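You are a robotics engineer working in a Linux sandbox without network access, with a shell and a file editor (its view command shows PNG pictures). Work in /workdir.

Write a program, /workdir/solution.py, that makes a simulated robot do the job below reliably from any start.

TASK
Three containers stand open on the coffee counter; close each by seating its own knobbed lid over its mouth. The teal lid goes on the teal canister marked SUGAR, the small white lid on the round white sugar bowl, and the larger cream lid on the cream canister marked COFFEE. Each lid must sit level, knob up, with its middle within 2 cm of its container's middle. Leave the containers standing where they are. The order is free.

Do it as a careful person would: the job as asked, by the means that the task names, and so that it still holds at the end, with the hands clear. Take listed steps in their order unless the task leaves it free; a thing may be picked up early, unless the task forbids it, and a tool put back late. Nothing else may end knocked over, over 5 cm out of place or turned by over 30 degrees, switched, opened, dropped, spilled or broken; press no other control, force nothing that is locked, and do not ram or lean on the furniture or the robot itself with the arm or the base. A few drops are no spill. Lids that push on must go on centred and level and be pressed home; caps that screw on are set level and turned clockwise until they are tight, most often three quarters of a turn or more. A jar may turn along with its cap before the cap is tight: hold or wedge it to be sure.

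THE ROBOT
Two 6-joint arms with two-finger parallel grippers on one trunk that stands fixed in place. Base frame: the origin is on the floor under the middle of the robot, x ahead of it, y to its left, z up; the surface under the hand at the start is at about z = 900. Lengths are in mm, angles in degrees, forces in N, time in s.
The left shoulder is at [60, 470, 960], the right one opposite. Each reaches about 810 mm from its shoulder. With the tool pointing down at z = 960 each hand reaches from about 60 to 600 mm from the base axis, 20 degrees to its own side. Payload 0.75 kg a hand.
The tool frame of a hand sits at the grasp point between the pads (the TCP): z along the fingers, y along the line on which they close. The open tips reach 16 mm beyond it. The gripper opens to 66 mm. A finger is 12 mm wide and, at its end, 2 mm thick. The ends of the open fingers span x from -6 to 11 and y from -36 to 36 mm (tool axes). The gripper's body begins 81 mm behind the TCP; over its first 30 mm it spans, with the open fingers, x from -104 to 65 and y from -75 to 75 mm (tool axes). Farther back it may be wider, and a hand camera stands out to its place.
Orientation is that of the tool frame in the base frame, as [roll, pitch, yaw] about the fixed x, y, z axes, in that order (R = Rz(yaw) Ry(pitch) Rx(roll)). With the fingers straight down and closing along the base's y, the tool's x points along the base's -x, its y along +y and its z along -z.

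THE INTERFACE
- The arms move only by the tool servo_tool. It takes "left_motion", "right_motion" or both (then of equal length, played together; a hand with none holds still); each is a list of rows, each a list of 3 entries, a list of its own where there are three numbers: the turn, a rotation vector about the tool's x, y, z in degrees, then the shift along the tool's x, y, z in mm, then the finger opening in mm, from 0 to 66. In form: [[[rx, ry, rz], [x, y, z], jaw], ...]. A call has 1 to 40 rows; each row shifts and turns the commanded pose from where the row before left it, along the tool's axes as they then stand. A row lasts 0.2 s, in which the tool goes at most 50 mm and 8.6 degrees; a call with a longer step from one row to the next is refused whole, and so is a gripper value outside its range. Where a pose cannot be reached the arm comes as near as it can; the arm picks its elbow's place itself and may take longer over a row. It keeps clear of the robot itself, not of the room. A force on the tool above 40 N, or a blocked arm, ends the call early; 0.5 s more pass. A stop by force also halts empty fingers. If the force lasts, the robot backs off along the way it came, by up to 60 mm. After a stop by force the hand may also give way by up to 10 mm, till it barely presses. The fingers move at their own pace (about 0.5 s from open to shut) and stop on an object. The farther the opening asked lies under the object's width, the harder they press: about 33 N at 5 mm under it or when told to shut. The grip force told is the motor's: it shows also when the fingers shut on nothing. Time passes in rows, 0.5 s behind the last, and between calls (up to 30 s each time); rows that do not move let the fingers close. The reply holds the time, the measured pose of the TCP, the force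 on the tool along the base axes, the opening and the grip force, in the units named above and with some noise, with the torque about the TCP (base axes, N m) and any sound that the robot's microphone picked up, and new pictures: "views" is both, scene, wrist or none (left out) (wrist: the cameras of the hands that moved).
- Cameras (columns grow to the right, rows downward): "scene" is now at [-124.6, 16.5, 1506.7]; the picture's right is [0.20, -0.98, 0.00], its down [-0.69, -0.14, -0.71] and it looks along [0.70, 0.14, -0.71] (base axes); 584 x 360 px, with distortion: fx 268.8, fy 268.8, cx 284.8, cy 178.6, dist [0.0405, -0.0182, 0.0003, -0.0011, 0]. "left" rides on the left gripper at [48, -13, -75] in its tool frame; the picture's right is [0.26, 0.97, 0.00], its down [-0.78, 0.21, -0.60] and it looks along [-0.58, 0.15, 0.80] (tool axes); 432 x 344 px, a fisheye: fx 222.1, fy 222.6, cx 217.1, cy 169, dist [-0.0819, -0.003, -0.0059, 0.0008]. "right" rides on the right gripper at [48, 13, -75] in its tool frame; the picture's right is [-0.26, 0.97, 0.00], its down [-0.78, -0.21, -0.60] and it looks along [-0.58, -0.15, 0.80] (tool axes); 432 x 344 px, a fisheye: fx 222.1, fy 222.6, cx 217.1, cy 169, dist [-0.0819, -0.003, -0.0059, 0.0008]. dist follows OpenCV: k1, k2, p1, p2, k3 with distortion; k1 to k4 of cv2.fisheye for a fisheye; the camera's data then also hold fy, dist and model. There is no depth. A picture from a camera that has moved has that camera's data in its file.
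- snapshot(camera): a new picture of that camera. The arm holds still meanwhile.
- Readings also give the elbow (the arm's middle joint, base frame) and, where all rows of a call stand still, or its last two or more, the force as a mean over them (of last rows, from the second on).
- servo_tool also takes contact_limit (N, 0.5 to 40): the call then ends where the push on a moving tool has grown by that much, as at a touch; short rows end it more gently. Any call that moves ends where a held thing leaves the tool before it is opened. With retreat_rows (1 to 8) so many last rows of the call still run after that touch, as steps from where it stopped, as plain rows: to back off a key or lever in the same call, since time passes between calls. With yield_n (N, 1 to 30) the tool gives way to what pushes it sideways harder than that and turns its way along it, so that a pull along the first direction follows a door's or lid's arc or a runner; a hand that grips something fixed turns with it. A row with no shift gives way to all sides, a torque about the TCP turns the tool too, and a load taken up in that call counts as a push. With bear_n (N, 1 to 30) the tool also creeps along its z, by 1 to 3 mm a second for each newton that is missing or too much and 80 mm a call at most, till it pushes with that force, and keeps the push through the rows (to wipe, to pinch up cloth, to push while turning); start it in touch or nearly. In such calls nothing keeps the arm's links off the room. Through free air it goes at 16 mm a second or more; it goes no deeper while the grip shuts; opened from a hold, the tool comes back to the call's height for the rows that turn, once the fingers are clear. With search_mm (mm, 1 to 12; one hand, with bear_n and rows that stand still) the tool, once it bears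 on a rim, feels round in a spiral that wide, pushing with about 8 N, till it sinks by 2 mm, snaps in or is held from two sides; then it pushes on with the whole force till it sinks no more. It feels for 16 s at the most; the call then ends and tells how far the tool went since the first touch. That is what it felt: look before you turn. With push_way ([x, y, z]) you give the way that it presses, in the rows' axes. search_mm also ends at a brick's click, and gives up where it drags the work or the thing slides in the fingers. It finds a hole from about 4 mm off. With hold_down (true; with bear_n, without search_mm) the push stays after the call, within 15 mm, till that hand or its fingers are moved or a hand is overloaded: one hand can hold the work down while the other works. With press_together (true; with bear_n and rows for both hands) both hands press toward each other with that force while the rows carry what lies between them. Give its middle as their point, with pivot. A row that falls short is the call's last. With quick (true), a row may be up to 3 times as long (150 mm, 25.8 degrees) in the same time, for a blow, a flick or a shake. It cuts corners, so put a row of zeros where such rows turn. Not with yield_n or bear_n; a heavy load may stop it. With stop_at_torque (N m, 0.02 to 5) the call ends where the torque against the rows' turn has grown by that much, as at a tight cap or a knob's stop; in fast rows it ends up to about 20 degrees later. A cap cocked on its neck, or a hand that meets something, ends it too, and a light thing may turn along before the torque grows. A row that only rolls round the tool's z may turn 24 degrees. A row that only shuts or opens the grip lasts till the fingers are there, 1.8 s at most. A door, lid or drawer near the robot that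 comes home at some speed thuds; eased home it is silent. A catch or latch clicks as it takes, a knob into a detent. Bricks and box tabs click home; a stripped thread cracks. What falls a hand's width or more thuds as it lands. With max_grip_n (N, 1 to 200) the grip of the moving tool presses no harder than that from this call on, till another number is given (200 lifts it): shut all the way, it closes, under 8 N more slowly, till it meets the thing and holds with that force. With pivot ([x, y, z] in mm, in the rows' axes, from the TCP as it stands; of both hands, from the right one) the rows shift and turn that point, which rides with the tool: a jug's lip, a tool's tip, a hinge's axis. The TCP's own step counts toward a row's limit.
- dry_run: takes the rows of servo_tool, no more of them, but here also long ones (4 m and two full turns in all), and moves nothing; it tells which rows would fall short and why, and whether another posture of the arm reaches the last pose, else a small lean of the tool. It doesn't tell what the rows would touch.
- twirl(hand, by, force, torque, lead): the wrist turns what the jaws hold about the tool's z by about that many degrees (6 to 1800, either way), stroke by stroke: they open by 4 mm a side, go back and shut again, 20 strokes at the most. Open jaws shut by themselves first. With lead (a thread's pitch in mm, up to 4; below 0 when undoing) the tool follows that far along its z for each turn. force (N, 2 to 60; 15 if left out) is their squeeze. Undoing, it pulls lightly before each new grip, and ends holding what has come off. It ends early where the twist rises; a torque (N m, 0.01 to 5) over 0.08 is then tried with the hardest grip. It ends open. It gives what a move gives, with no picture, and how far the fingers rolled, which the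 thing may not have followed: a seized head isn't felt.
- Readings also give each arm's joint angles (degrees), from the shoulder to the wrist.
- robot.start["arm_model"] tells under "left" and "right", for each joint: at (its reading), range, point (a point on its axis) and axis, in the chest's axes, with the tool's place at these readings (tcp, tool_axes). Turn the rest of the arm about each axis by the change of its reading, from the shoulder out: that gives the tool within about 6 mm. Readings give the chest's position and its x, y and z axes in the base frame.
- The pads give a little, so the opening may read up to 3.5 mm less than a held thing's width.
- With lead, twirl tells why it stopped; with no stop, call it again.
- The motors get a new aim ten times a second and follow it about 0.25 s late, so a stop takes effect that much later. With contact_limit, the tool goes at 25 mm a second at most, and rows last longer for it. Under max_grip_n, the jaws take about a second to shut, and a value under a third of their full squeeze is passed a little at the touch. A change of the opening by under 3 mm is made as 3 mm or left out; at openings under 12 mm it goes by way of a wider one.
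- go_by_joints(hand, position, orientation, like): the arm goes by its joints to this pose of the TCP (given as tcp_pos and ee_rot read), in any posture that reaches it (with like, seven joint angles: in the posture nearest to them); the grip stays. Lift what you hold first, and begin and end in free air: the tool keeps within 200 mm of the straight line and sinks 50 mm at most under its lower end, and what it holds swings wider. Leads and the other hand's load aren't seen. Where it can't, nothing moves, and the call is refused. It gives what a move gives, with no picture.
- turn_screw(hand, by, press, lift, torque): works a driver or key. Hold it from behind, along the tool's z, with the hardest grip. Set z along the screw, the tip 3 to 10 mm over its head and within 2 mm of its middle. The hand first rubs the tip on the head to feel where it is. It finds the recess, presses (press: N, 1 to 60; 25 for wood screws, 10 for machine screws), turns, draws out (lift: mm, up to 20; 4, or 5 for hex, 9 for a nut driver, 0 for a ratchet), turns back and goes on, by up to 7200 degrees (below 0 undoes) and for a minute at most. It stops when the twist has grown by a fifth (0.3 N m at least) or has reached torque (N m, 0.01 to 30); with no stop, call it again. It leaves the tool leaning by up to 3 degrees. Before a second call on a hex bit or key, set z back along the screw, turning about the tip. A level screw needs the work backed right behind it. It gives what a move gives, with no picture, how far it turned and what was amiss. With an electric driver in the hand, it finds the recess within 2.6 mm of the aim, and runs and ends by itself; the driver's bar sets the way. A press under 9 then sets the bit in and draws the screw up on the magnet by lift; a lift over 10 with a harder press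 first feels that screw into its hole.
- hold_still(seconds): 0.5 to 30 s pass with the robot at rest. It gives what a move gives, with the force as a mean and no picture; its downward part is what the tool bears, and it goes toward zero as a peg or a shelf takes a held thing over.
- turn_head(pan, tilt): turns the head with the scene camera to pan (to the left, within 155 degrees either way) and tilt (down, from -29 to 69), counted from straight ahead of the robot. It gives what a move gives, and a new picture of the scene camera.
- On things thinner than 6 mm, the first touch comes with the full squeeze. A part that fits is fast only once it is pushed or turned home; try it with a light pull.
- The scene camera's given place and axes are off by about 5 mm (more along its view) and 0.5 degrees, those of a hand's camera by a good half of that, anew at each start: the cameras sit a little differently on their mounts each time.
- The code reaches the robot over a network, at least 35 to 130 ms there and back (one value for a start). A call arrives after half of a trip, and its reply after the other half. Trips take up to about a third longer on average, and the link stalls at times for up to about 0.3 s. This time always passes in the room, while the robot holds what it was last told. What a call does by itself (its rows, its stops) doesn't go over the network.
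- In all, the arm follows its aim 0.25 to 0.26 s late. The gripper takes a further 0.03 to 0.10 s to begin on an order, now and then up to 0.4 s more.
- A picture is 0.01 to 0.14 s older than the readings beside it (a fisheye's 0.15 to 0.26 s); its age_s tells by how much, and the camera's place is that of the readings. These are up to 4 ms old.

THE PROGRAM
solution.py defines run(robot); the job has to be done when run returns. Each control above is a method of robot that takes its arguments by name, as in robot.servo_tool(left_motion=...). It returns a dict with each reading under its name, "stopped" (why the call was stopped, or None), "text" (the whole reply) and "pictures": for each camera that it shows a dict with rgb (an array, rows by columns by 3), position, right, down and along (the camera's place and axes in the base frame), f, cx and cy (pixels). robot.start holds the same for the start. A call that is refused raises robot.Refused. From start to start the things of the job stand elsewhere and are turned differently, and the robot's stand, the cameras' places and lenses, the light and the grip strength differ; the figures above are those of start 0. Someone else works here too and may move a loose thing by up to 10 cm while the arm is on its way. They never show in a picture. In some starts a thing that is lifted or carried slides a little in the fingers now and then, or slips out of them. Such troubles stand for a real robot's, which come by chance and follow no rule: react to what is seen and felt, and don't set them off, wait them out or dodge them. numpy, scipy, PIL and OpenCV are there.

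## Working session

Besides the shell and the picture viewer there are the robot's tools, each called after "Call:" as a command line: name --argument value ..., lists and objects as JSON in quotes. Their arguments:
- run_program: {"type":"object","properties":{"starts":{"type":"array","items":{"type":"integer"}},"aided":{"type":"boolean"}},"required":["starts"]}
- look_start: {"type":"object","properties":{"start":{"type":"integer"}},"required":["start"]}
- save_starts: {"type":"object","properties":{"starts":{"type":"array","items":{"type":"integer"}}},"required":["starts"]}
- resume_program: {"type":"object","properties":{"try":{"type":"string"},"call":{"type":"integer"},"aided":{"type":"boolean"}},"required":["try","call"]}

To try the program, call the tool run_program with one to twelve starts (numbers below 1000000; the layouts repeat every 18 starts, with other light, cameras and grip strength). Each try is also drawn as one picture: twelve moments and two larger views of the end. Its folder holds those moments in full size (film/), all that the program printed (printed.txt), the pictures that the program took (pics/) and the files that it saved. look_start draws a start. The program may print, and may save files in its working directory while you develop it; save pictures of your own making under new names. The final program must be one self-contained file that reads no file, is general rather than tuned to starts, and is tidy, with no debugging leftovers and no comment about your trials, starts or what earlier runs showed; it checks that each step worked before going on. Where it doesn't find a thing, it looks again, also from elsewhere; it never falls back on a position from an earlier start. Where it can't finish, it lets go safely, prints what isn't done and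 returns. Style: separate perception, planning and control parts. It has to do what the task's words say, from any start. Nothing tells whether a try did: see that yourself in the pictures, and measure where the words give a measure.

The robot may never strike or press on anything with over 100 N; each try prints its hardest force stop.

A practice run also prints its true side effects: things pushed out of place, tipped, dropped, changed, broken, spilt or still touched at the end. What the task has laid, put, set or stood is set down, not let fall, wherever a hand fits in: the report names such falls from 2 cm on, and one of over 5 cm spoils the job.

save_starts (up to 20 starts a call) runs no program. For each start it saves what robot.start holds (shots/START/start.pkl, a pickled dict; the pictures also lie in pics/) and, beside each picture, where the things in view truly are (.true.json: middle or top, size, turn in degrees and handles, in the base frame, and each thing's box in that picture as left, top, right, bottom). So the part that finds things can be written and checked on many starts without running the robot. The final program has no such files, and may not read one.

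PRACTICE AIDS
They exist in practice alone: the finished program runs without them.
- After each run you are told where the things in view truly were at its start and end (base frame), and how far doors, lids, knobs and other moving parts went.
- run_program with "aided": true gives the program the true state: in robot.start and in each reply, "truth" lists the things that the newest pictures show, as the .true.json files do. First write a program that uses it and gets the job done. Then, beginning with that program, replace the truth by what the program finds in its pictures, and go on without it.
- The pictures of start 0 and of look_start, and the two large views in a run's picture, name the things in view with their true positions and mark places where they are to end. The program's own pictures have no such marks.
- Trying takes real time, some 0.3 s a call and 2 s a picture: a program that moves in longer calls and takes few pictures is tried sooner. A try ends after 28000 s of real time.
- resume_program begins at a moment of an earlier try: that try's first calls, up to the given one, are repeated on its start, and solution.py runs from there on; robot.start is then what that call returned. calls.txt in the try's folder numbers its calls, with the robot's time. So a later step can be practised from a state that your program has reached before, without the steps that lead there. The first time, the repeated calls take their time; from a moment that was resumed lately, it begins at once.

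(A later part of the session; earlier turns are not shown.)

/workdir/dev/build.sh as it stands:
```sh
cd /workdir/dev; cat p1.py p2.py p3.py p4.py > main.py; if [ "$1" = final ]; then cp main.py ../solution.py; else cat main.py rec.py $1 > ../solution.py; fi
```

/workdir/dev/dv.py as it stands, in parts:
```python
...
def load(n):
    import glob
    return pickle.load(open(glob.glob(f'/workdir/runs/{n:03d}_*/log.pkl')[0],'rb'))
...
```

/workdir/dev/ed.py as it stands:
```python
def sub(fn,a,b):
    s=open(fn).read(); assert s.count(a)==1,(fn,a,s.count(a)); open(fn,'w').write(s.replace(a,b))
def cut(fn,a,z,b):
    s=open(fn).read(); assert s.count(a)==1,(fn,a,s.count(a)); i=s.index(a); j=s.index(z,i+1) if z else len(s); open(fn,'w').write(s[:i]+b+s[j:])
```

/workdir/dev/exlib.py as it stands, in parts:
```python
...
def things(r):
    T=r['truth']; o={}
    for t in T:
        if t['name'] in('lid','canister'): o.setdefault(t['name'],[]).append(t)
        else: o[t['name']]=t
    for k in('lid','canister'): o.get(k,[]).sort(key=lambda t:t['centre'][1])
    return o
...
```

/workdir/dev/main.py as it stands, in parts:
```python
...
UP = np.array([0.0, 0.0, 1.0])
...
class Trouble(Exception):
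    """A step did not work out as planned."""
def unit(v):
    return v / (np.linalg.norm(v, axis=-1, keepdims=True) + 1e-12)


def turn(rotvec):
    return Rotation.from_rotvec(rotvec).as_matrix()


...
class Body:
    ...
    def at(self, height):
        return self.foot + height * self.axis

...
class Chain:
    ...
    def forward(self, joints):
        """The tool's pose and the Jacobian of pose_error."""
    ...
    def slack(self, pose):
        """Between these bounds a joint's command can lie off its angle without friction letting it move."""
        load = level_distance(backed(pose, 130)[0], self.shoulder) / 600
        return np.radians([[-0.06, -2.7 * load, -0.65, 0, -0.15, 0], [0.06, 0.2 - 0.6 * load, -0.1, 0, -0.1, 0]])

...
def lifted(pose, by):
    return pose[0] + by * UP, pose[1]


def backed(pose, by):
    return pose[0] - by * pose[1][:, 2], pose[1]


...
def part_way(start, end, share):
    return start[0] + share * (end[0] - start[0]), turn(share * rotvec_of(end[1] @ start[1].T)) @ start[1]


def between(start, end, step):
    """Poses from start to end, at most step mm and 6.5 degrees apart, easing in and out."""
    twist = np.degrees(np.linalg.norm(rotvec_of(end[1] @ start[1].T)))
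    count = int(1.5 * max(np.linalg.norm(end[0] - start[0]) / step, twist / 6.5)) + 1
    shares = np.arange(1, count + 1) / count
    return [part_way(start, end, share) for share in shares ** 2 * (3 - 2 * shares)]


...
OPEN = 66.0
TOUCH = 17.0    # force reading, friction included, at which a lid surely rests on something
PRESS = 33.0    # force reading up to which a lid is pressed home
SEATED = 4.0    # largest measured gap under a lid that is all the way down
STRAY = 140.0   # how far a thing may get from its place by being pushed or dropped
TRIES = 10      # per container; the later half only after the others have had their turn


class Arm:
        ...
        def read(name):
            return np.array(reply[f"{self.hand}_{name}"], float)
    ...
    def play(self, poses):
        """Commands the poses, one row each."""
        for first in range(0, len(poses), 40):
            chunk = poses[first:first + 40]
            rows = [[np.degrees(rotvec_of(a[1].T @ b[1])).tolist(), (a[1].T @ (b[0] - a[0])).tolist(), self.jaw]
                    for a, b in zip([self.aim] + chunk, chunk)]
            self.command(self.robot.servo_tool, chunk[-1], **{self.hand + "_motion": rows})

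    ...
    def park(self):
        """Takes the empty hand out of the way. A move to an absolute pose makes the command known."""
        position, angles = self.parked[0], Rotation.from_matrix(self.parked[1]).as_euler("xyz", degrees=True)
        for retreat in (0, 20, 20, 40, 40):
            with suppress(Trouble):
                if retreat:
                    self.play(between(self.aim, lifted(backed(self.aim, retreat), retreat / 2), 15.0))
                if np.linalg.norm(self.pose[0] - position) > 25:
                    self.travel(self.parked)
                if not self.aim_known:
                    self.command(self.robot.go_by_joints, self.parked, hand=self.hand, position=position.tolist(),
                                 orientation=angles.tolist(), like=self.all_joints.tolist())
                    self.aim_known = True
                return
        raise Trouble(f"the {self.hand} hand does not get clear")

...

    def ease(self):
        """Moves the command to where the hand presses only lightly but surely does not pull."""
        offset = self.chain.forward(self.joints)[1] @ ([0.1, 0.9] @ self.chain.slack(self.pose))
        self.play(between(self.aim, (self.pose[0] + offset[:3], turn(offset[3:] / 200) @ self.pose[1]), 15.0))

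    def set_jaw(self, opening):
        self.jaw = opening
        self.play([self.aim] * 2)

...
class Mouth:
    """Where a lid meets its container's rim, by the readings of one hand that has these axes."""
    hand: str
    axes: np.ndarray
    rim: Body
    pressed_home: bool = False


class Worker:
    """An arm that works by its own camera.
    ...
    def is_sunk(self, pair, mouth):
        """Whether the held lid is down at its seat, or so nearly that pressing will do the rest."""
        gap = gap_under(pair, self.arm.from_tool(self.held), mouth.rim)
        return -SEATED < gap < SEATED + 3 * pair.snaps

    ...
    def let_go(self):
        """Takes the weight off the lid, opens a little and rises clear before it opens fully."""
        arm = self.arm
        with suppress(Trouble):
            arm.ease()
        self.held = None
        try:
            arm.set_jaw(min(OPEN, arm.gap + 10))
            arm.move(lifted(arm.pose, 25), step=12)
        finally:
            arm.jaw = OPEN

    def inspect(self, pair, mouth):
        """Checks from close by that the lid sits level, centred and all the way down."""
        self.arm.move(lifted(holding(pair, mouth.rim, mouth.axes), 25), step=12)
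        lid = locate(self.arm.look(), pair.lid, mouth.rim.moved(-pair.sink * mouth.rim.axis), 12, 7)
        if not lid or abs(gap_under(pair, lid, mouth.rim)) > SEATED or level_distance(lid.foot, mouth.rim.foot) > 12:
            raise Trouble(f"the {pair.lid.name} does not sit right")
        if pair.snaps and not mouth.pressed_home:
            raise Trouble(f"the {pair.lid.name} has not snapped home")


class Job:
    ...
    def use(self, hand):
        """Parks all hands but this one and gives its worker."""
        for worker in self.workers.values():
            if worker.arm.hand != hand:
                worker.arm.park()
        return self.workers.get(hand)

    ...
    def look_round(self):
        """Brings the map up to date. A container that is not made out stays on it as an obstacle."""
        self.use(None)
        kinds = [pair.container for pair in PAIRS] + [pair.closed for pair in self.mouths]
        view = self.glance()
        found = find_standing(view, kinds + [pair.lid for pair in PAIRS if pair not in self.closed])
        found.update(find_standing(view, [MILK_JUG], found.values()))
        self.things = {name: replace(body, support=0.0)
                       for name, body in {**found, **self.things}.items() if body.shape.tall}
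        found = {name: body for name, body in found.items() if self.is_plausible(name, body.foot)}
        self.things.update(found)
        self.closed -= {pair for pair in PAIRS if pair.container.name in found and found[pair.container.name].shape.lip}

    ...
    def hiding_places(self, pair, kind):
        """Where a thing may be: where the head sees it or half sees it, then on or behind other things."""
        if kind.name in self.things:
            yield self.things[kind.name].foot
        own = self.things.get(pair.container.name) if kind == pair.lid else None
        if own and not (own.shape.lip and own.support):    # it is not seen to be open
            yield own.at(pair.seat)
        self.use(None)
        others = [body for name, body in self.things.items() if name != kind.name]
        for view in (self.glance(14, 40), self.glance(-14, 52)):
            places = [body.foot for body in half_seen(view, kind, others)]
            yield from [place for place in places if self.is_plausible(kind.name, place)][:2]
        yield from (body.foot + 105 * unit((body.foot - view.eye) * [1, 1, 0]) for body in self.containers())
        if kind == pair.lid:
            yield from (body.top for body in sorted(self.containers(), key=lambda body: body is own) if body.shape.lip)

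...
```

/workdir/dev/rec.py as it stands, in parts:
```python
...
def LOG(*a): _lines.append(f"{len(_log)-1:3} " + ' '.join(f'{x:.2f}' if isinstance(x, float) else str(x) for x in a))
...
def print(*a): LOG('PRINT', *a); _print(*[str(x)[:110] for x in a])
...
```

View /workdir/runs/023_start1021/film.png

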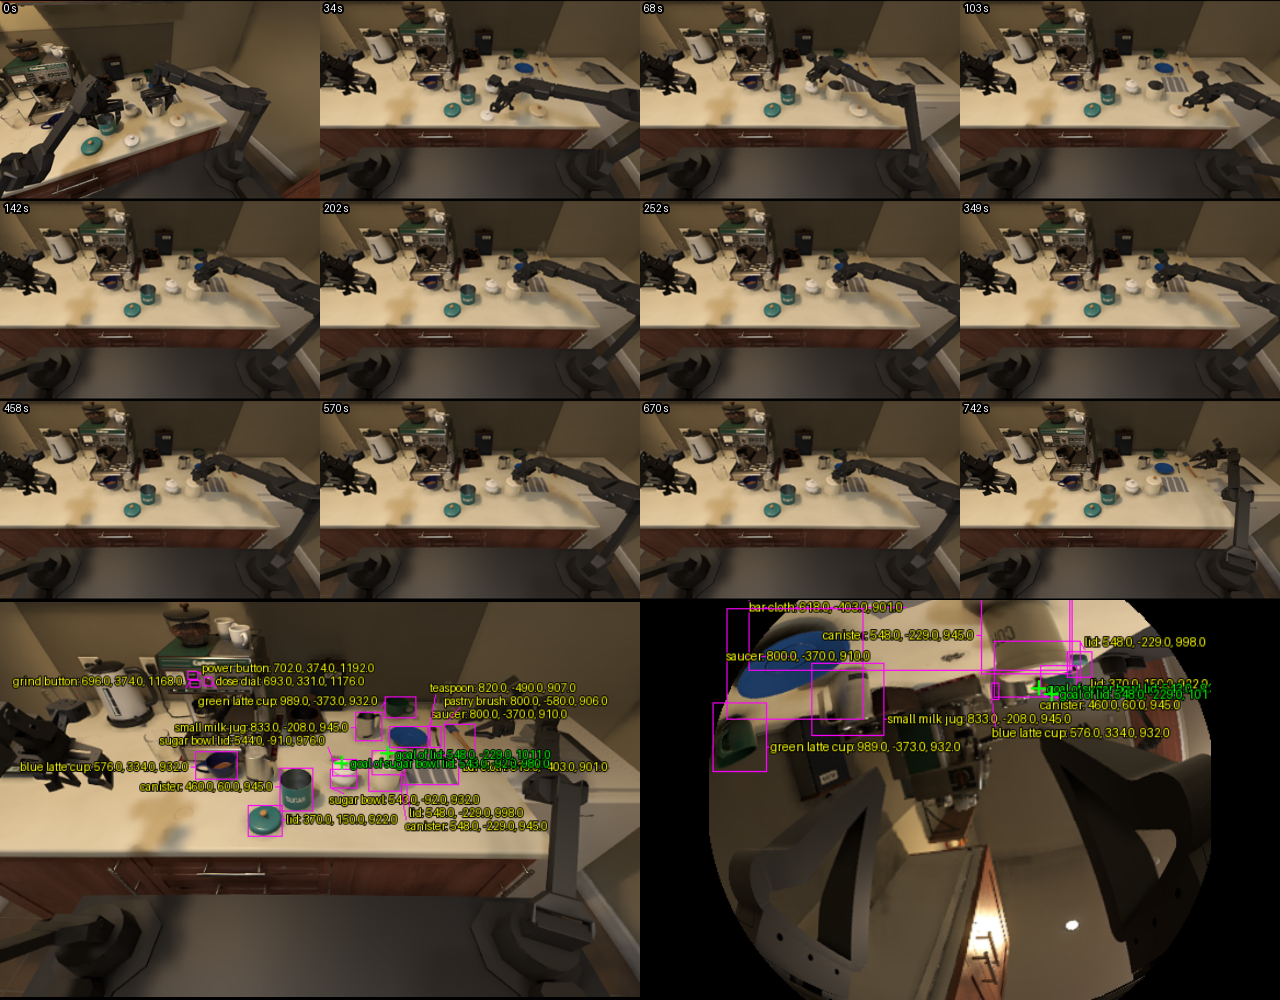

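```bash
cd /workdir/dev && sed -n 358,386p ../runs/023_start1021/dev.txt | cut -c1-220; cat > e2.py <<'E'
import pickle,sys,numpy as np
from scipy.spatial.transform import Rotation
np.set_printoptions(precision=1,suppress=True,linewidth=220)
d='/workdir/runs/'+sys.argv[1]
L=pickle.load(open(d+'/log.pkl','rb')); A={i:(h,a) for i,h,a in pickle.load(open(d+'/aims.pkl','rb'))}
for j in range(int(sys.argv[2]),int(sys.argv[3])):
    if j in A:
        h,a=A[j]; q=L[j][1]; print(j,L[j][0][:5],q['t'],q[h+'_tcp_pos'],q[h+'_ee_rot'],q[h+'_joint angles'],'aim',a[0],Rotation.from_matrix(a[1]).as_euler('xyz',degrees=True))
    else: print(j,L[j][0])
E
python3 e2.py 023_start1021 404 431; sed -n '/^def pose_error/,$p' p3.py
```

```text
399 EASE 7 3.00 [1.  0.2 0.1] [ 6.  4. 10.] True | then [1.  0.2 0.1] [ 6.  5. 10.] True
400    press [1.2 0.5 3.3] [-2.1 -0.1 -4.8] [ 5.  5. 12.] 1021.10
401    press [1.2 0.5 3.5] [-4. -1. -9.] [10.  5. 12.] 1021.10
402    press [1.  0.5 3.5] [ -5.1  -1.5 -12.4] [12.  7. 13.] 1021.10
403    press [ 0.2 -0.4  3.4] [ -5.4  -1.2 -15.7] [10.  4. 14.] 1021.00
404    press [-0.8 -0.6  3.7] [ -4.7  -0.7 -19.3] [ 9.  6. 19.] 1021.20
409   locate cream lid NONE [ 503.3 -230.   973.4] 0.4s true [548.0, -229.0, 998.0] 0
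409 PRINT COFFEE canister: the cream lid does not sit right
411 found SUGAR c [457.  49.] 0.94; teal li [369. 138.] 0.90; sugar b* [538. -99.] 0.72; cream l [ 645. -270.] 0.70; COFFEE * [ 536. -232.] 0.67
411 found milk ju [561. 176.] 0.64
411 plan cream lid ('right', 66, 20.7, [65, 65]) 0.5s t 694.30
413   locate cream lid [ 705.6 -230.5  899.2] d [47.5 31.3  0.1] ax [12.4  5.1] 0.58 2.1s true [548.0, -229.0, 998.0] 0
413 plan cream lid ('right', 30, 0.0, [0, 0]) 0.1s t 704.30
417 TEXT right hand out of reach, approached as far as the arm can: row 2 (row 2: the arm is stretched; short by 6.0 mm and 0.0 degrees)
417 PRINT COFFEE canister: the right hand does not get clear
420 found SUGAR c [457.  49.] 0.94; teal li [369. 137.] 0.91; cream l [ 645. -270.] 0.72; sugar b* [538. -99.] 0.70; COFFEE * [ 536. -231.] 0.64
420 found milk ju [561. 176.] 0.64
420 plan cream lid ('right', 66, 20.6, [65, 65]) 0.5s t 720.30
422   locate cream lid NONE [ 658.1 -261.8  899.2] 2.0s true [548.0, -229.0, 998.0] 0
422 plan cream lid ('right', 30, 0.0, [0, 0]) 0.0s t 730.40
426 TEXT right hand out of reach, approached as far as the arm can: row 2 (row 2: the arm is stretched; short by 8.0 mm and 0.0 degrees)
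426 PRINT COFFEE canister: the right hand does not get clear
427 TEXT right hand out of reach, approached as far as the arm can: row 2 (row 2: the arm is stretched; short by 14.0 mm and 0.0 degrees)
428 TEXT right hand out of reach, approached as far as the arm can: row 1 (row 1: the arm is stretched; short by 4.0 mm and 0.0 degrees)
429 TEXT right hand out of reach, approached as far as the arm can: row 2 (row 2: the arm is stretched; short by 10.0 mm and 0.0 degrees)
430 TEXT right hand out of reach, approached as far as the arm can: row 2 (row 2: the arm is stretched; short by 10.0 mm and 0.0 degrees)
430 PRINT the right hand does not get clear
430 PRINT Not done: the COFFEE canister is not closed with the cream lid.
430 PRINT Not done: the SUGAR canister is not closed with the teal lid.
404 servo 680.9 [544.7, -222.2, 1021.2] [-178.3, 40.4, -148.1] [26.4, 12.4, 0.0, 90.6, 3.1, 36.7, -6.7] aim [ 540.  -222.9 1001.9] [-178.    37.6 -147.5]
405 servo 682.1 [544.8, -222.2, 1021.2] [-178.3, 40.5, -147.9] [26.3, 12.4, 0.0, 90.6, 3.3, 36.7, -7.1] aim [ 544.9 -221.6 1026.8] [-178.2   41.1 -148. ]
406 servo 683.4 [544.6, -222.1, 1021.7] [-178.5, 40.6, -148.3] [26.3, 12.3, 0.0, 90.5, 3.4, 36.7, -6.8] aim [ 544.9 -221.6 1026.8] [-178.2   41.1 -148. ]
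407 servo 685.6 [545.9, -223.1, 1046.3] [-178.9, 40.6, -148.9] [26.2, 11.5, 0.0, 86.9, 3.2, 41.1, -6.3] aim [ 543.3 -222.1 1071.4] [-178.1   43.4 -148. ]
408 servo 688.0 [503.6, -231.7, 1059.3] [179.6, 30.2, -152.4] [28.2, 8.6, 0.0, 84.4, 0.2, 56.9, 0.4] aim [ 499.1 -229.3 1082.1] [ 180.    32.7 -151.5]
409 snapshot
410 servo 693.2 [291.9, -470.8, 1131.2] [179.6, 20.3, 179.3] [-0.5, -35.7, 0.0, 110.2, 0.3, 85.2, 0.1] aim [ 288.  -470.1 1134.1] [-180.    21.   179.9]
411 turn_head
412 servo 704.3 [641.8, -382.9, 990.3] [179.6, 66.1, -97.1] [-9.5, 50.8, 0.0, 45.4, 65.9, 90.1, -96.7] aim [ 640.7 -377.8  995.1] [-178.7   66.   -95.1]
413 snapshot
414 servo 707.8 [638.9, -397.8, 1004.6] [178.0, 66.1, -98.5] [-11.1, 50.7, 0.0, 42.8, 65.8, 92.9, -94.4] aim [ 638.6 -396.  1013.3] [-178.7   66.   -95.1]
415 servo 709.0 [637.4, -416.1, 1021.1] [178.3, 65.8, -98.2] [-12.9, 51.4, 0.0, 38.2, 65.7, 96.1, -91.6] aim [ 636.6 -414.1 1031.4] [-178.7   66.   -95.1]
416 servo 711.0 [633.5, -453.2, 1058.5] [178.0, 65.9, -98.6] [-16.5, 57.5, 0.0, 19.2, 68.1, 104.5, -80.9] aim [ 632.4 -450.4 1067.7] [-178.7   66.   -95.1]
417 servo 712.1 [632.5, -458.2, 1064.2] [178.9, 66.0, -97.9] [-17.1, 59.9, 0.0, 13.3, 69.1, 106.0, -77.9] aim [ 632.5 -458.2 1064.2] [178.9  66.  -97.9]
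418 servo 718.3 [287.7, -471.4, 1134.3] [179.7, 20.9, 179.9] [-0.9, -36.7, 0.0, 110.3, 0.6, 85.5, -0.8] aim [ 288.  -469.7 1134.1] [-180.    21.  -179.9]
419 go_by 719.2 [289.4, -470.4, 1130.8] [-179.8, 20.1, -179.9] [0.0, -36.0, 0.0, 110.4, -0.1, 85.5, -0.1] aim [ 290.  -469.9 1130. ] [180.  20. 180.]
420 turn_head
421 servo 730.4 [639.8, -379.1, 986.2] [179.1, 65.8, -96.9] [-9.2, 50.8, 0.0, 45.9, 65.6, 90.2, -97.1] aim [ 640.9 -377.8  995.1] [-178.7   66.   -95.1]
422 snapshot
423 servo 733.8 [639.3, -394.3, 1004.4] [179.0, 65.8, -96.9] [-10.7, 51.1, 0.0, 41.9, 65.5, 93.1, -94.3] aim [ 638.9 -395.9 1013.3] [-178.7   66.   -95.1]
424 servo 735.0 [636.5, -412.6, 1021.1] [179.1, 65.5, -96.9] [-12.5, 51.3, 0.0, 38.1, 65.4, 96.2, -91.9] aim [ 636.8 -414.1 1031.4] [-178.7   66.   -95.1]
425 servo 736.8 [632.1, -449.2, 1057.6] [179.1, 65.7, -97.0] [-16.2, 56.0, 0.0, 22.1, 67.5, 104.0, -82.8] aim [ 632.6 -450.3 1067.7] [-178.7   66.   -95.1]
426 servo 737.9 [633.5, -453.7, 1058.5] [178.0, 65.8, -98.2] [-16.6, 61.0, 0.0, 12.2, 69.0, 106.2, -77.6] aim [ 633.5 -453.7 1058.5] [178.   65.8 -98.2]
427 servo 738.9 [631.4, -457.7, 1059.4] [177.5, 65.8, -98.6] [-17.0, 60.2, 0.0, 13.5, 68.9, 106.5, -78.1] aim [ 631.4 -457.7 1059.4] [177.5  65.8 -98.6]
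428 servo 739.7 [631.0, -459.7, 1059.5] [177.4, 65.8, -98.8] [-17.2, 60.8, 0.0, 12.4, 69.1, 106.8, -77.6] aim [ 631.  -459.7 1059.5] [177.4  65.8 -98.8]
429 servo 740.7 [629.5, -462.8, 1059.6] [176.8, 65.9, -99.3] [-17.5, 60.7, 0.0, 12.6, 69.3, 107.2, -77.6] aim [ 629.5 -462.8 1059.6] [176.8  65.9 -99.3]
430 servo 741.7 [627.6, -464.9, 1061.4] [176.2, 65.9, -99.8] [-17.8, 59.8, 0.0, 14.2, 69.2, 107.4, -78.1] aim [ 627.6 -464.9 1061.4] [176.2  65.9 -99.8]
def pose_error(wanted, actual):
    return np.r_[wanted[0] - actual[0], 200 * rotvec_of(wanted[1] @ actual[1].T)]


def joint_step(jacobian, error):
    return np.linalg.solve(jacobian.T @ jacobian + 4 * np.eye(6), jacobian.T @ error)


def tool_axes(heading, tilt):
    """Fingers that point down, tilted toward the heading, and close level."""
    return Rotation.from_euler("yz", [180 - tilt, heading], degrees=True).as_matrix()


def lifted(pose, by):
    return pose[0] + by * UP, pose[1]


def backed(pose, by):
    return pose[0] - by * pose[1][:, 2], pose[1]


def no_lower(pose, height):
    return lifted(pose, max(0.0, height - pose[0][2]))


def holding(pair, lid, axes):
    """The pose of a hand with these axes that holds the lid by its knob."""
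    return lid.at(pair.knob) - axes @ pair.grip, axes


def lid_on_rim(pair, container):
    return Body(pair.lid.shape, container.top, container.axis)


def placing(held, goal, axes):
    """The pose, with about these axes, that puts the held lid (given in the tool frame) at the goal."""
    level = swing(axes @ held.axis, goal.axis) @ axes
    return goal.foot - level @ held.foot, level


def part_way(start, end, share):
    return start[0] + share * (end[0] - start[0]), turn(share * rotvec_of(end[1] @ start[1].T)) @ start[1]


def between(start, end, step):
    """Poses from start to end, at most step mm and 6.5 degrees apart, easing in and out."""
    twist = np.degrees(np.linalg.norm(rotvec_of(end[1] @ start[1].T)))
    count = int(1.5 * max(np.linalg.norm(end[0] - start[0]) / step, twist / 6.5)) + 1
    shares = np.arange(1, count + 1) / count
    return [part_way(start, end, share) for share in shares ** 2 * (3 - 2 * shares)]


def through(poses, step):
    return [pose for start, end in zip(poses, poses[1:]) for pose in between(start, end, step)]


def clearance(pose, bodies):
    """The least distance between the gripper and the bodies."""
    points = GRIPPER @ pose[1].T + pose[0] - SAG * UP
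    least = np.inf
    for body in bodies:
        for part in body.shape.parts:
            top = body.at(part[-1][1])
            aside = level_distance(points, top) - max(r for r, _ in part)
            least = min(least, np.maximum(aside, points[:, 2] - top[2]).min())
    return least


def best_axes(chain, pair, lid, tilt, rises, bodies):
    """The cost and axes of the best heading for holding the lid there, and that much higher or lower."""
    best = (np.inf, None)
    for swerve in (0, 15, -15, 30, -30, 45, -45, 65, -65):
        cost = (swerve / 35) ** 2
        if cost >= best[0]:
            break
        pose = holding(pair, lid, swing(UP, lid.axis) @ tool_axes(chain.bearing(lid.foot) + swerve, tilt))
        poses = [backed(pose, STAND_OFF), backed(pose, STAND_OFF / 2)] + [lifted(pose, rise) for rise in rises]
        room = min(clearance(p, bodies) for p in poses)
        if room > 3:
            cost += max(0, 25 - room) / 6
            cost += chain.path_strain([no_lower(poses[0], TRAVEL_HEIGHT)] + poses, chain.facing(lid.foot))
            if cost < best[0]:
                best = (cost, pose[1])
    return best


@dataclass
class Transfer:
    """Which hand moves a lid, and how it is turned at both ends."""
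    hand: str
    pick: np.ndarray
    place: np.ndarray
    cost: float


def beside(lid, bodies):
    """The bodies other than one that the lid lies on."""
    return [body for body in bodies if level_distance(body.foot, lid.foot) > body.shape.radius]


def plan_transfer(chains, pair, lid, goal, bodies):
    """The easiest way to take the lid to the goal and sink it in there."""
    best = Transfer("", None, None, np.inf)
    for tilt, hand in itertools.product((30, 36, 24, 42, 18, 48, 54, 10, 60, 66), HANDS):
        cost = ((tilt - 30) / 16) ** 2
        if cost < best.cost:
            place_cost, place = best_axes(chains[hand], pair, goal, tilt, (HOVER, -pair.sink), beside(goal, bodies))
            if cost + place_cost < best.cost:
                rises = (0, goal.foot[2] + HOVER - lid.foot[2])
                pick_cost, pick = best_axes(chains[hand], pair, lid, tilt, rises, beside(lid, bodies))
                if cost + place_cost + pick_cost < best.cost:
                    best = Transfer(hand, pick, place, cost + place_cost + pick_cost)
    if not best.hand:
        raise Trouble(f"no hand can take the {pair.lid.name} to its place")
    return best


def plan_travel(start, end):
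    """Waypoints that take the empty hand up and back, across and down to the end."""
    low = TRAVEL_HEIGHT - start[0][2]
    clear = [lifted(start, 15), no_lower(backed(start, min(low, 60)), TRAVEL_HEIGHT)] if low > 25 else []
    return clear + [no_lower(end, TRAVEL_HEIGHT), end]


def passing_cost(poses, held, bodies):
    """How much the held lid (given in the tool frame) hangs over the bodies; inf if it would graze one."""
    feet = np.array([position + axes @ held.foot for position, axes in poses])
    cost = 0.0
    for body, part in ((body, part) for body in bodies for part in body.shape.parts):
        over = max(r for r, _ in part) + held.shape.radius + 15 - level_distance(feet, body.foot)
        if np.any(feet[over > 0, 2] < body.at(part[-1][1])[2] + HOVER - 8):
            return np.inf
        cost += max(0.0, over.max())
    return cost


def plan_carry(chain, joints, start, end, held, bodies):
    """Waypoints that take the held lid up, round or over the bodies, and to the end."""
    start = (start[0], swing(start[1] @ held.axis, end[1] @ held.axis) @ start[1])
    floor = max(start[0][2], end[0][2])
    across = unit(np.cross(UP, end[0] - start[0]))
    routes = []
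    for detour, rise, short in itertools.product((0, 40, -40, 90, -90, 150, -150), range(0, 151, 15), (0, 0.25)):
        middle = part_way(start, end, 0.5)
        corners = [(middle[0] + detour * across, middle[1])] if detour else []
        route = [no_lower(pose, floor + rise) for pose in (start, *corners, part_way(start, end, 1 - short))] + [end]
        poses = through(route, 25.0)
        routes.append((abs(detour) / 4 + rise + 20 * short + passing_cost(poses, held, bodies), route, poses))
    room = min(8, clearance(start, bodies) - 2, clearance(end, bodies) - 2)
    for cost, route, poses in sorted(routes, key=lambda entry: entry[0]):
        if cost < np.inf and min(clearance(pose, bodies) for pose in poses) > room:
            if chain.path_strain(route[:1] + poses, joints) < np.inf:
                return route
    raise Trouble("there is no free way to carry the lid")


def plan_rest(chain, pair, tilt, spots, bodies):
    """The first of the spots where the hand can set the lid down, and the hand's axes there."""
    for spot in spots:
        lid = Body(pair.lid.shape, spot)
        if all(level_distance(spot, body.foot) > lid.shape.radius + body.shape.radius + 12 for body in bodies):
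            cost, axes = best_axes(chain, pair, lid, tilt, (0, 110), bodies)
            if cost < 4:
                return lid, axes
    raise Trouble("there is no free spot for the lid")
```

```bash
cd /workdir/dev && cat ed.py; grep -h "gap inspect" ../runs/01[3-69]*/dev.txt | python3 -c "
import sys,re,numpy as np
v=np.array([[float(x) for x in re.findall(r'-?\d+\.\d*',l)] for l in sys.stdin]); print(len(v)); print(np.sort(np.hypot(v[:,2],v[:,3])).round(1)[-15:]); print(np.sort(v[:,0]).round(1)[[0,1,2,3,-8,-7,-6,-5,-4,-3,-2,-1]])"; sed -n '/^def gap_under/,/^def /p;/^def locate/,/^def /p' p2.py p1.py
```

```text
def sub(fn,a,b):
    s=open(fn).read(); assert s.count(a)==1,(fn,a,s.count(a)); open(fn,'w').write(s.replace(a,b))
def cut(fn,a,z,b):
    s=open(fn).read(); assert s.count(a)==1,(fn,a,s.count(a)); i=s.index(a); j=s.index(z,i+1) if z else len(s); open(fn,'w').write(s[:i]+b+s[j:])
56
[4.5 4.5 4.8 4.9 4.9 5.2 5.5 5.5 5.9 6.  6.1 6.2 6.8 6.9 6.9]
[-1.9 -1.5 -1.4 -1.1  0.9  1.   1.1  1.2  1.2  1.3  1.4  1.6]
def locate(view, kind, guess, window, lean):
    """The thing of this kind near the guess, or None."""
    return best_of([judged(view, kind, fit) for fit in fits_near(view, guess, window, lean)])


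def sweep(view, kind, count=4):
def gap_under(pair, lid, rim):
    """How far the highest point of the lid's edge stands above its seat."""
    slant = lid.shape.radius * np.linalg.norm(np.cross(lid.axis, rim.axis))
    return (lid.foot - rim.foot) @ rim.axis + pair.sink + slant


def bare_spots(view, radius):
```

```bash
cd /workdir/dev && python3 - <<'E'
from ed import *
cut('p4.py','    def ease(self):','    def set_jaw','''    def ease(self):
        """Takes the push off, except for a light one on a snapped lid, which the least pull may pop off."""
        offset = self.chain.forward(self.joints)[1] @ ([0.1, 0.9] @ self.chain.slack(self.pose))
        neutral = (self.pose[0] + offset[:3], turn(offset[3:] / 200) @ self.pose[1])
        kept = LIGHT_PUSH / max(LIGHT_PUSH, neutral[0][2] - self.aim[0][2]) if self.pressed_home else 0.0
        self.play(between(self.aim, part_way(neutral, self.aim, kept), 8.0))

''')
sub('p4.py','''TOUCH = 17.0    # force reading, friction included, at which a lid surely rests on something
PRESS = 33.0    # force reading up to which a lid is pressed home
SEATED = 4.0    # largest measured gap under a lid that is all the way down
STRAY = 140.0   # how far a thing may get from its place by being pushed or dropped
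TRIES = 10      # per container; the later half only after the others have had their turn
''','''TOUCH = 17.0        # force reading, friction included, at which a lid surely rests on something
PRESS = 33.0        # force reading up to which a lid is pressed home
LIGHT_PUSH = 8.0    # a command this many mm too low presses with a few newtons
SEATED = 4.0        # largest measured gap under a lid that is all the way down
STRAY = 140.0       # how far a thing may get from its place by being pushed or dropped
TRIES = 10          # per container; the later half only after the others have had their turn
''')
sub('p4.py','''        for retreat in (0, 20, 20, 40, 40):
            with suppress(Trouble):
                if retreat:
                    self.play(between(self.aim, lifted(backed(self.aim, retreat), retreat / 2), 15.0))
''','''        for retreat in (0, 25, 25, 50, 50):
            with suppress(Trouble):
                if retreat:
                    inward = unit((self.chain.shoulder - self.aim[0]) * [1, 1, 0])
                    self.play(between(self.aim, (self.aim[0] + retreat * (UP + 0.7 * inward), self.aim[1]), 15.0))
''')
sub('p4.py','''    """Where a lid meets its container's rim, by the readings of one hand that has these axes."""
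    hand: str
    axes: np.ndarray
    rim: Body
''','''    """Where a lid meets its container's rim, by the readings of one hand with these axes, and how it was left."""
    hand: str
    axes: np.ndarray
    rim: Body
    covered: bool = False
''')
cut('p4.py','''        """Where a thing may be: where''','''        self.use(None)
        others = [body for name''','''        """Where a thing may be: where it was left, where the head sees or half sees it, on or behind other things."""
        places = [self.things[kind.name].foot] if kind.name in self.things else []
        own = self.things.get(pair.container.name) if kind == pair.lid else None
        if own and not (own.shape.lip and own.support):    # it is not seen to be open
            places.insert(0 if pair in self.mouths and self.mouths[pair].covered else 1, own.at(pair.seat))
        yield from places
''')
sub('p4.py','''        finally:
            if worker.held:
''','''        finally:
            mouth.covered = worker.loaded and worker.is_sunk(pair, mouth)
            if worker.held:
''')
sub('p4.py','mouth.rim.axis), 12, 7)','mouth.rim.axis), 16, 7)')
sub('p4.py','mouth.rim.foot) > 12:','mouth.rim.foot) > 16:')
sub('p4.py','"""Takes the weight off the lid, opens','"""Eases the push on the lid, opens')
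E
cat > inj4.py <<'E'

# ---- each cap is taken, pressed and released three times
_insp0, _count = Worker.inspect, {}
def _insp(s, pair, mouth):
    LOG('HOME', mouth.pressed_home)
    _insp0(s, pair, mouth)
    _count[pair] = _count.get(pair, 0) + 1
    if pair.snaps and _count[pair] < 3: raise Trouble('again (test)')
Worker.inspect = _insp
E
sh build.sh inj4.py; python3 -c "import ast;ast.parse(open('../solution.py').read())"; awk 'length>120' main.py
```

```text
(no output)
```

Call:
run_program --starts '[1021,0,16]' --aided true

```text
start 1021: the program ran to its end; ended at 420 s after 251 calls; force stops 0; side effects: none; picture: runs/024_start1021/film.png
truly, at the start (base frame, mm): lid middle [370.0, 150.0, 922.0], turned -90.0 degrees; canister middle [460.0, 60.0, 945.0], turned -90.0 degrees; sugar bowl lid middle [334.0, -52.0, 918.0], turned -128.0 degrees; sugar bowl middle [543.0, -92.0, 932.0], turned 37.0 degrees; lid middle [370.0, -350.0, 922.0], turned -90.0 degrees; canister middle [500.0, -231.0, 945.0], turned 64.0 degrees; milk jug middle [565.0, 187.0, 955.0], turned -118.0 degrees; bar cloth middle [618.0, -403.0, 901.0], its own corners [[539.0, -318.0, 901.0], [534.0, -477.0, 901.0], [693.0, -484.0, 903.0], [698.0, -325.0, 901.0]], 100% lying open; blue latte cup middle [576.0, 334.0, 932.0], turned 110.0 degrees; steam wand middle [707.0, 204.0, 1097.0], turned to -0.0 degrees (shut 0.0, open 45.0)
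truly, at the end (base frame, mm): lid middle [456.0, 51.0, 997.0], turned -91.0 degrees; canister middle [456.0, 51.0, 945.0], turned -92.0 degrees; sugar bowl lid middle [543.0, -91.0, 976.0], turned -147.0 degrees; sugar bowl middle [543.0, -92.0, 932.0], turned 37.0 degrees; lid middle [508.0, -239.0, 998.0], turned -83.0 degrees; canister middle [508.0, -239.0, 945.0], turned 65.0 degrees; blue latte cup middle [576.0, 334.0, 932.0], turned 110.0 degrees; bar cloth middle [618.0, -403.0, 901.0], its own corners [[539.0, -318.0, 901.0], [534.0, -477.0, 901.0], [693.0, -484.0, 903.0], [698.0, -325.0, 901.0]], 100% lying open; grind button middle [696.0, 374.0, 1168.0], slid to -0.0 (shut 0.0, open 2.0); power button middle [702.0, 374.0, 1192.0], slid to -0.0 (shut 0.0, open 2.0); dose dial middle [693.0, 331.0, 1176.0], turned to 60.0 degrees (shut 0.0, open 60.0); milk jug middle [565.0, 187.0, 955.0], turned -118.0 degrees; tumbler middle [685.0, 560.0, 946.0], turned -90.0 degrees; program button middle [699.0, 286.0, 1180.0], slid to -0.0 (shut 0.0, open 2.0)
truly, parts that move: steam wand turns from 0 (shut) to 45 (open) degrees: -0 at the start, -0 to -0 on the way, -0 at the end; grind button slides from 0 (shut) to 2 (open) mm: -0 at the start, -0 to -0 on the way, -0 at the end; power button slides from 0 (shut) to 2 (open) mm: -0 at the start, -0 to -0 on the way, -0 at the end; dose dial turns from 0 (shut) to 60 (open) degrees: 60 at the start, 60 to 60 on the way, 60 at the end; steam dial turns from 0 (shut) to 60 (open) degrees: 0 at the start, 0 to 0 on the way, 0 at the end; two-cup button slides from 0 (shut) to 2 (open) mm: -0 at the start, -0 to -0 on the way, -0 at the end; one-cup button slides from 0 (shut) to 2 (open) mm: -0 at the start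, -0 to -0 on the way, -0 at the end; top coffee cabinet drawer slides from 0 (shut) to 475 (open) mm: 0 at the start, 0 to 0 on the way, 0 at the end
COFFEE canister: again (test)
COFFEE canister: again (test)
SUGAR canister: again (test)
SUGAR canister: again (test)

start 0: the program ran to its end; ended at 598 s after 341 calls; force stops 0; side effects: none; picture: runs/024_start0/film.png
truly, at the start (base frame, mm): lid middle [370.0, 250.0, 922.0], turned -90.0 degrees; canister middle [460.0, 160.0, 945.0], turned -90.0 degrees; sugar bowl lid middle [408.0, -125.0, 918.0], turned -157.0 degrees; sugar bowl middle [522.0, 24.0, 932.0], turned 129.0 degrees; lid middle [370.0, -250.0, 922.0], turned -90.0 degrees; canister middle [569.0, -149.0, 945.0], turned 87.0 degrees; milk jug middle [565.0, 286.0, 955.0], turned -118.0 degrees; bar cloth middle [618.0, -303.0, 901.0], its own corners [[539.0, -218.0, 901.0], [534.0, -377.0, 901.0], [693.0, -384.0, 903.0], [698.0, -225.0, 901.0]], 100% lying open
truly, at the end (base frame, mm): lid middle [459.0, 152.0, 998.0], turned -93.0 degrees; canister middle [459.0, 152.0, 945.0], turned -90.0 degrees; sugar bowl lid middle [523.0, 23.0, 976.0], turned -119.0 degrees; sugar bowl middle [522.0, 24.0, 932.0], turned 129.0 degrees; lid middle [572.0, -145.0, 997.0], turned -98.0 degrees; canister middle [572.0, -145.0, 945.0], turned 86.0 degrees; blue latte cup middle [576.0, 434.0, 932.0], turned 110.0 degrees; milk jug middle [565.0, 286.0, 955.0], turned -118.0 degrees; dose dial middle [693.0, 431.0, 1176.0], turned to 60.0 degrees (shut 0.0, open 60.0); grind button middle [696.0, 474.0, 1168.0], slid to -0.0 (shut 0.0, open 2.0); power button middle [702.0, 474.0, 1192.0], slid to -0.0 (shut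 0.0, open 2.0); program button middle [699.0, 386.0, 1180.0], slid to -0.0 (shut 0.0, open 2.0); one-cup button middle [699.0, 355.0, 1180.0], slid to -0.0 (shut 0.0, open 2.0); two-cup button middle [699.0, 324.0, 1180.0], slid to -0.0 (shut 0.0, open 2.0); top coffee cabinet drawer middle [505.0, 350.0, 771.0], slid to 0.0 (shut 0.0, open 475.0); bar cloth middle [618.0, -303.0, 901.0], its own corners [[539.0, -218.0, 901.0], [534.0, -377.0, 901.0], [693.0, -384.0, 903.0], [698.0, -225.0, 901.0]], 100% lying open
truly, parts that move: grind button slides from 0 (shut) to 2 (open) mm: -0 at the start, -0 to -0 on the way, -0 at the end; dose dial turns from 0 (shut) to 60 (open) degrees: 60 at the start, 60 to 60 on the way, 60 at the end; power button slides from 0 (shut) to 2 (open) mm: -0 at the start, -0 to -0 on the way, -0 at the end; program button slides from 0 (shut) to 2 (open) mm: -0 at the start, -0 to -0 on the way, -0 at the end; one-cup button slides from 0 (shut) to 2 (open) mm: -0 at the start, -0 to -0 on the way, -0 at the end; two-cup button slides from 0 (shut) to 2 (open) mm: -0 at the start, -0 to -0 on the way, -0 at the end; top coffee cabinet drawer slides from 0 (shut) to 475 (open) mm: 0 at the start, 0 to 0 on the way, 0 at the end; steam wand turns from 0 (shut) to 45 (open) degrees: -0 at the start, -0 to -0 on the way, -0 at the end
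sugar bowl: stopped in row 7 (left hand): the held thing left the tool; the commanded pose is now the measured
COFFEE canister: again (test)
COFFEE canister: again (test)
SUGAR canister: stopped in row 8 (left hand): the held thing left the tool; the commanded pose is now the meas
SUGAR canister: again (test)
SUGAR canister: again (test)

start 16: the program ran to its end; ended at 464 s after 282 calls; force stops 0; side effects: none; picture: runs/024_start16/film.png
truly, at the start (base frame, mm): lid middle [370.0, 350.0, 922.0], turned -90.0 degrees; canister middle [383.0, 186.0, 945.0], turned 165.0 degrees; sugar bowl lid middle [327.0, 42.0, 918.0], turned 68.0 degrees; sugar bowl middle [554.0, 52.0, 932.0], turned 90.0 degrees; lid middle [370.0, -150.0, 922.0], turned -90.0 degrees; canister middle [489.0, -62.0, 945.0], turned -81.0 degrees; milk jug middle [565.0, 387.0, 955.0], turned -118.0 degrees; bar cloth middle [618.0, -203.0, 901.0], its own corners [[539.0, -118.0, 901.0], [534.0, -277.0, 901.0], [693.0, -284.0, 903.0], [698.0, -125.0, 901.0]], 100% lying open
truly, at the end (base frame, mm): lid middle [395.0, 192.0, 997.0], turned -112.0 degrees; canister middle [395.0, 192.0, 945.0], turned 165.0 degrees; sugar bowl lid middle [554.0, 52.0, 976.0], turned 40.0 degrees; sugar bowl middle [554.0, 52.0, 932.0], turned 90.0 degrees; lid middle [496.0, -58.0, 998.0], turned -92.0 degrees; canister middle [496.0, -58.0, 945.0], turned -80.0 degrees; milk jug middle [565.0, 387.0, 955.0], turned -118.0 degrees; blue latte cup middle [576.0, 534.0, 932.0], turned 110.0 degrees; dose dial middle [693.0, 531.0, 1176.0], turned to 60.0 degrees (shut 0.0, open 60.0); one-cup button middle [699.0, 455.0, 1180.0], slid to -0.0 (shut 0.0, open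 2.0); program button middle [699.0, 486.0, 1180.0], slid to -0.0 (shut 0.0, open 2.0); two-cup button middle [699.0, 424.0, 1180.0], slid to -0.0 (shut 0.0, open 2.0); top coffee cabinet drawer middle [505.0, 450.0, 771.0], slid to 0.0 (shut 0.0, open 475.0); grind button middle [696.0, 574.0, 1168.0], slid to -0.0 (shut 0.0, open 2.0); steam wand middle [707.0, 404.0, 1097.0], turned to -0.0 degrees (shut 0.0, open 45.0); power button middle [702.0, 574.0, 1192.0], slid to -0.0 (shut 0.0, open 2.0)
truly, parts that move: dose dial turns from 0 (shut) to 60 (open) degrees: 60 at the start, 60 to 60 on the way, 60 at the end; program button slides from 0 (shut) to 2 (open) mm: -0 at the start, -0 to -0 on the way, -0 at the end; one-cup button slides from 0 (shut) to 2 (open) mm: -0 at the start, -0 to -0 on the way, -0 at the end; two-cup button slides from 0 (shut) to 2 (open) mm: -0 at the start, -0 to -0 on the way, -0 at the end; grind button slides from 0 (shut) to 2 (open) mm: -0 at the start, -0 to -0 on the way, -0 at the end; top coffee cabinet drawer slides from 0 (shut) to 475 (open) mm: 0 at the start, 0 to 0 on the way, 0 at the end; steam wand turns from 0 (shut) to 45 (open) degrees: -0 at the start, -0 to -0 on the way, -0 at the end; power button slides from 0 (shut) to 2 (open) mm: -0 at the start, -0 to -0 on the way, -0 at the end
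COFFEE canister: again (test)
COFFEE canister: again (test)
SUGAR canister: stopped in row 7 (left hand): the held thing left the tool; the commanded pose is now the meas
SUGAR canister: again (test)
SUGAR canister: again (test)
```

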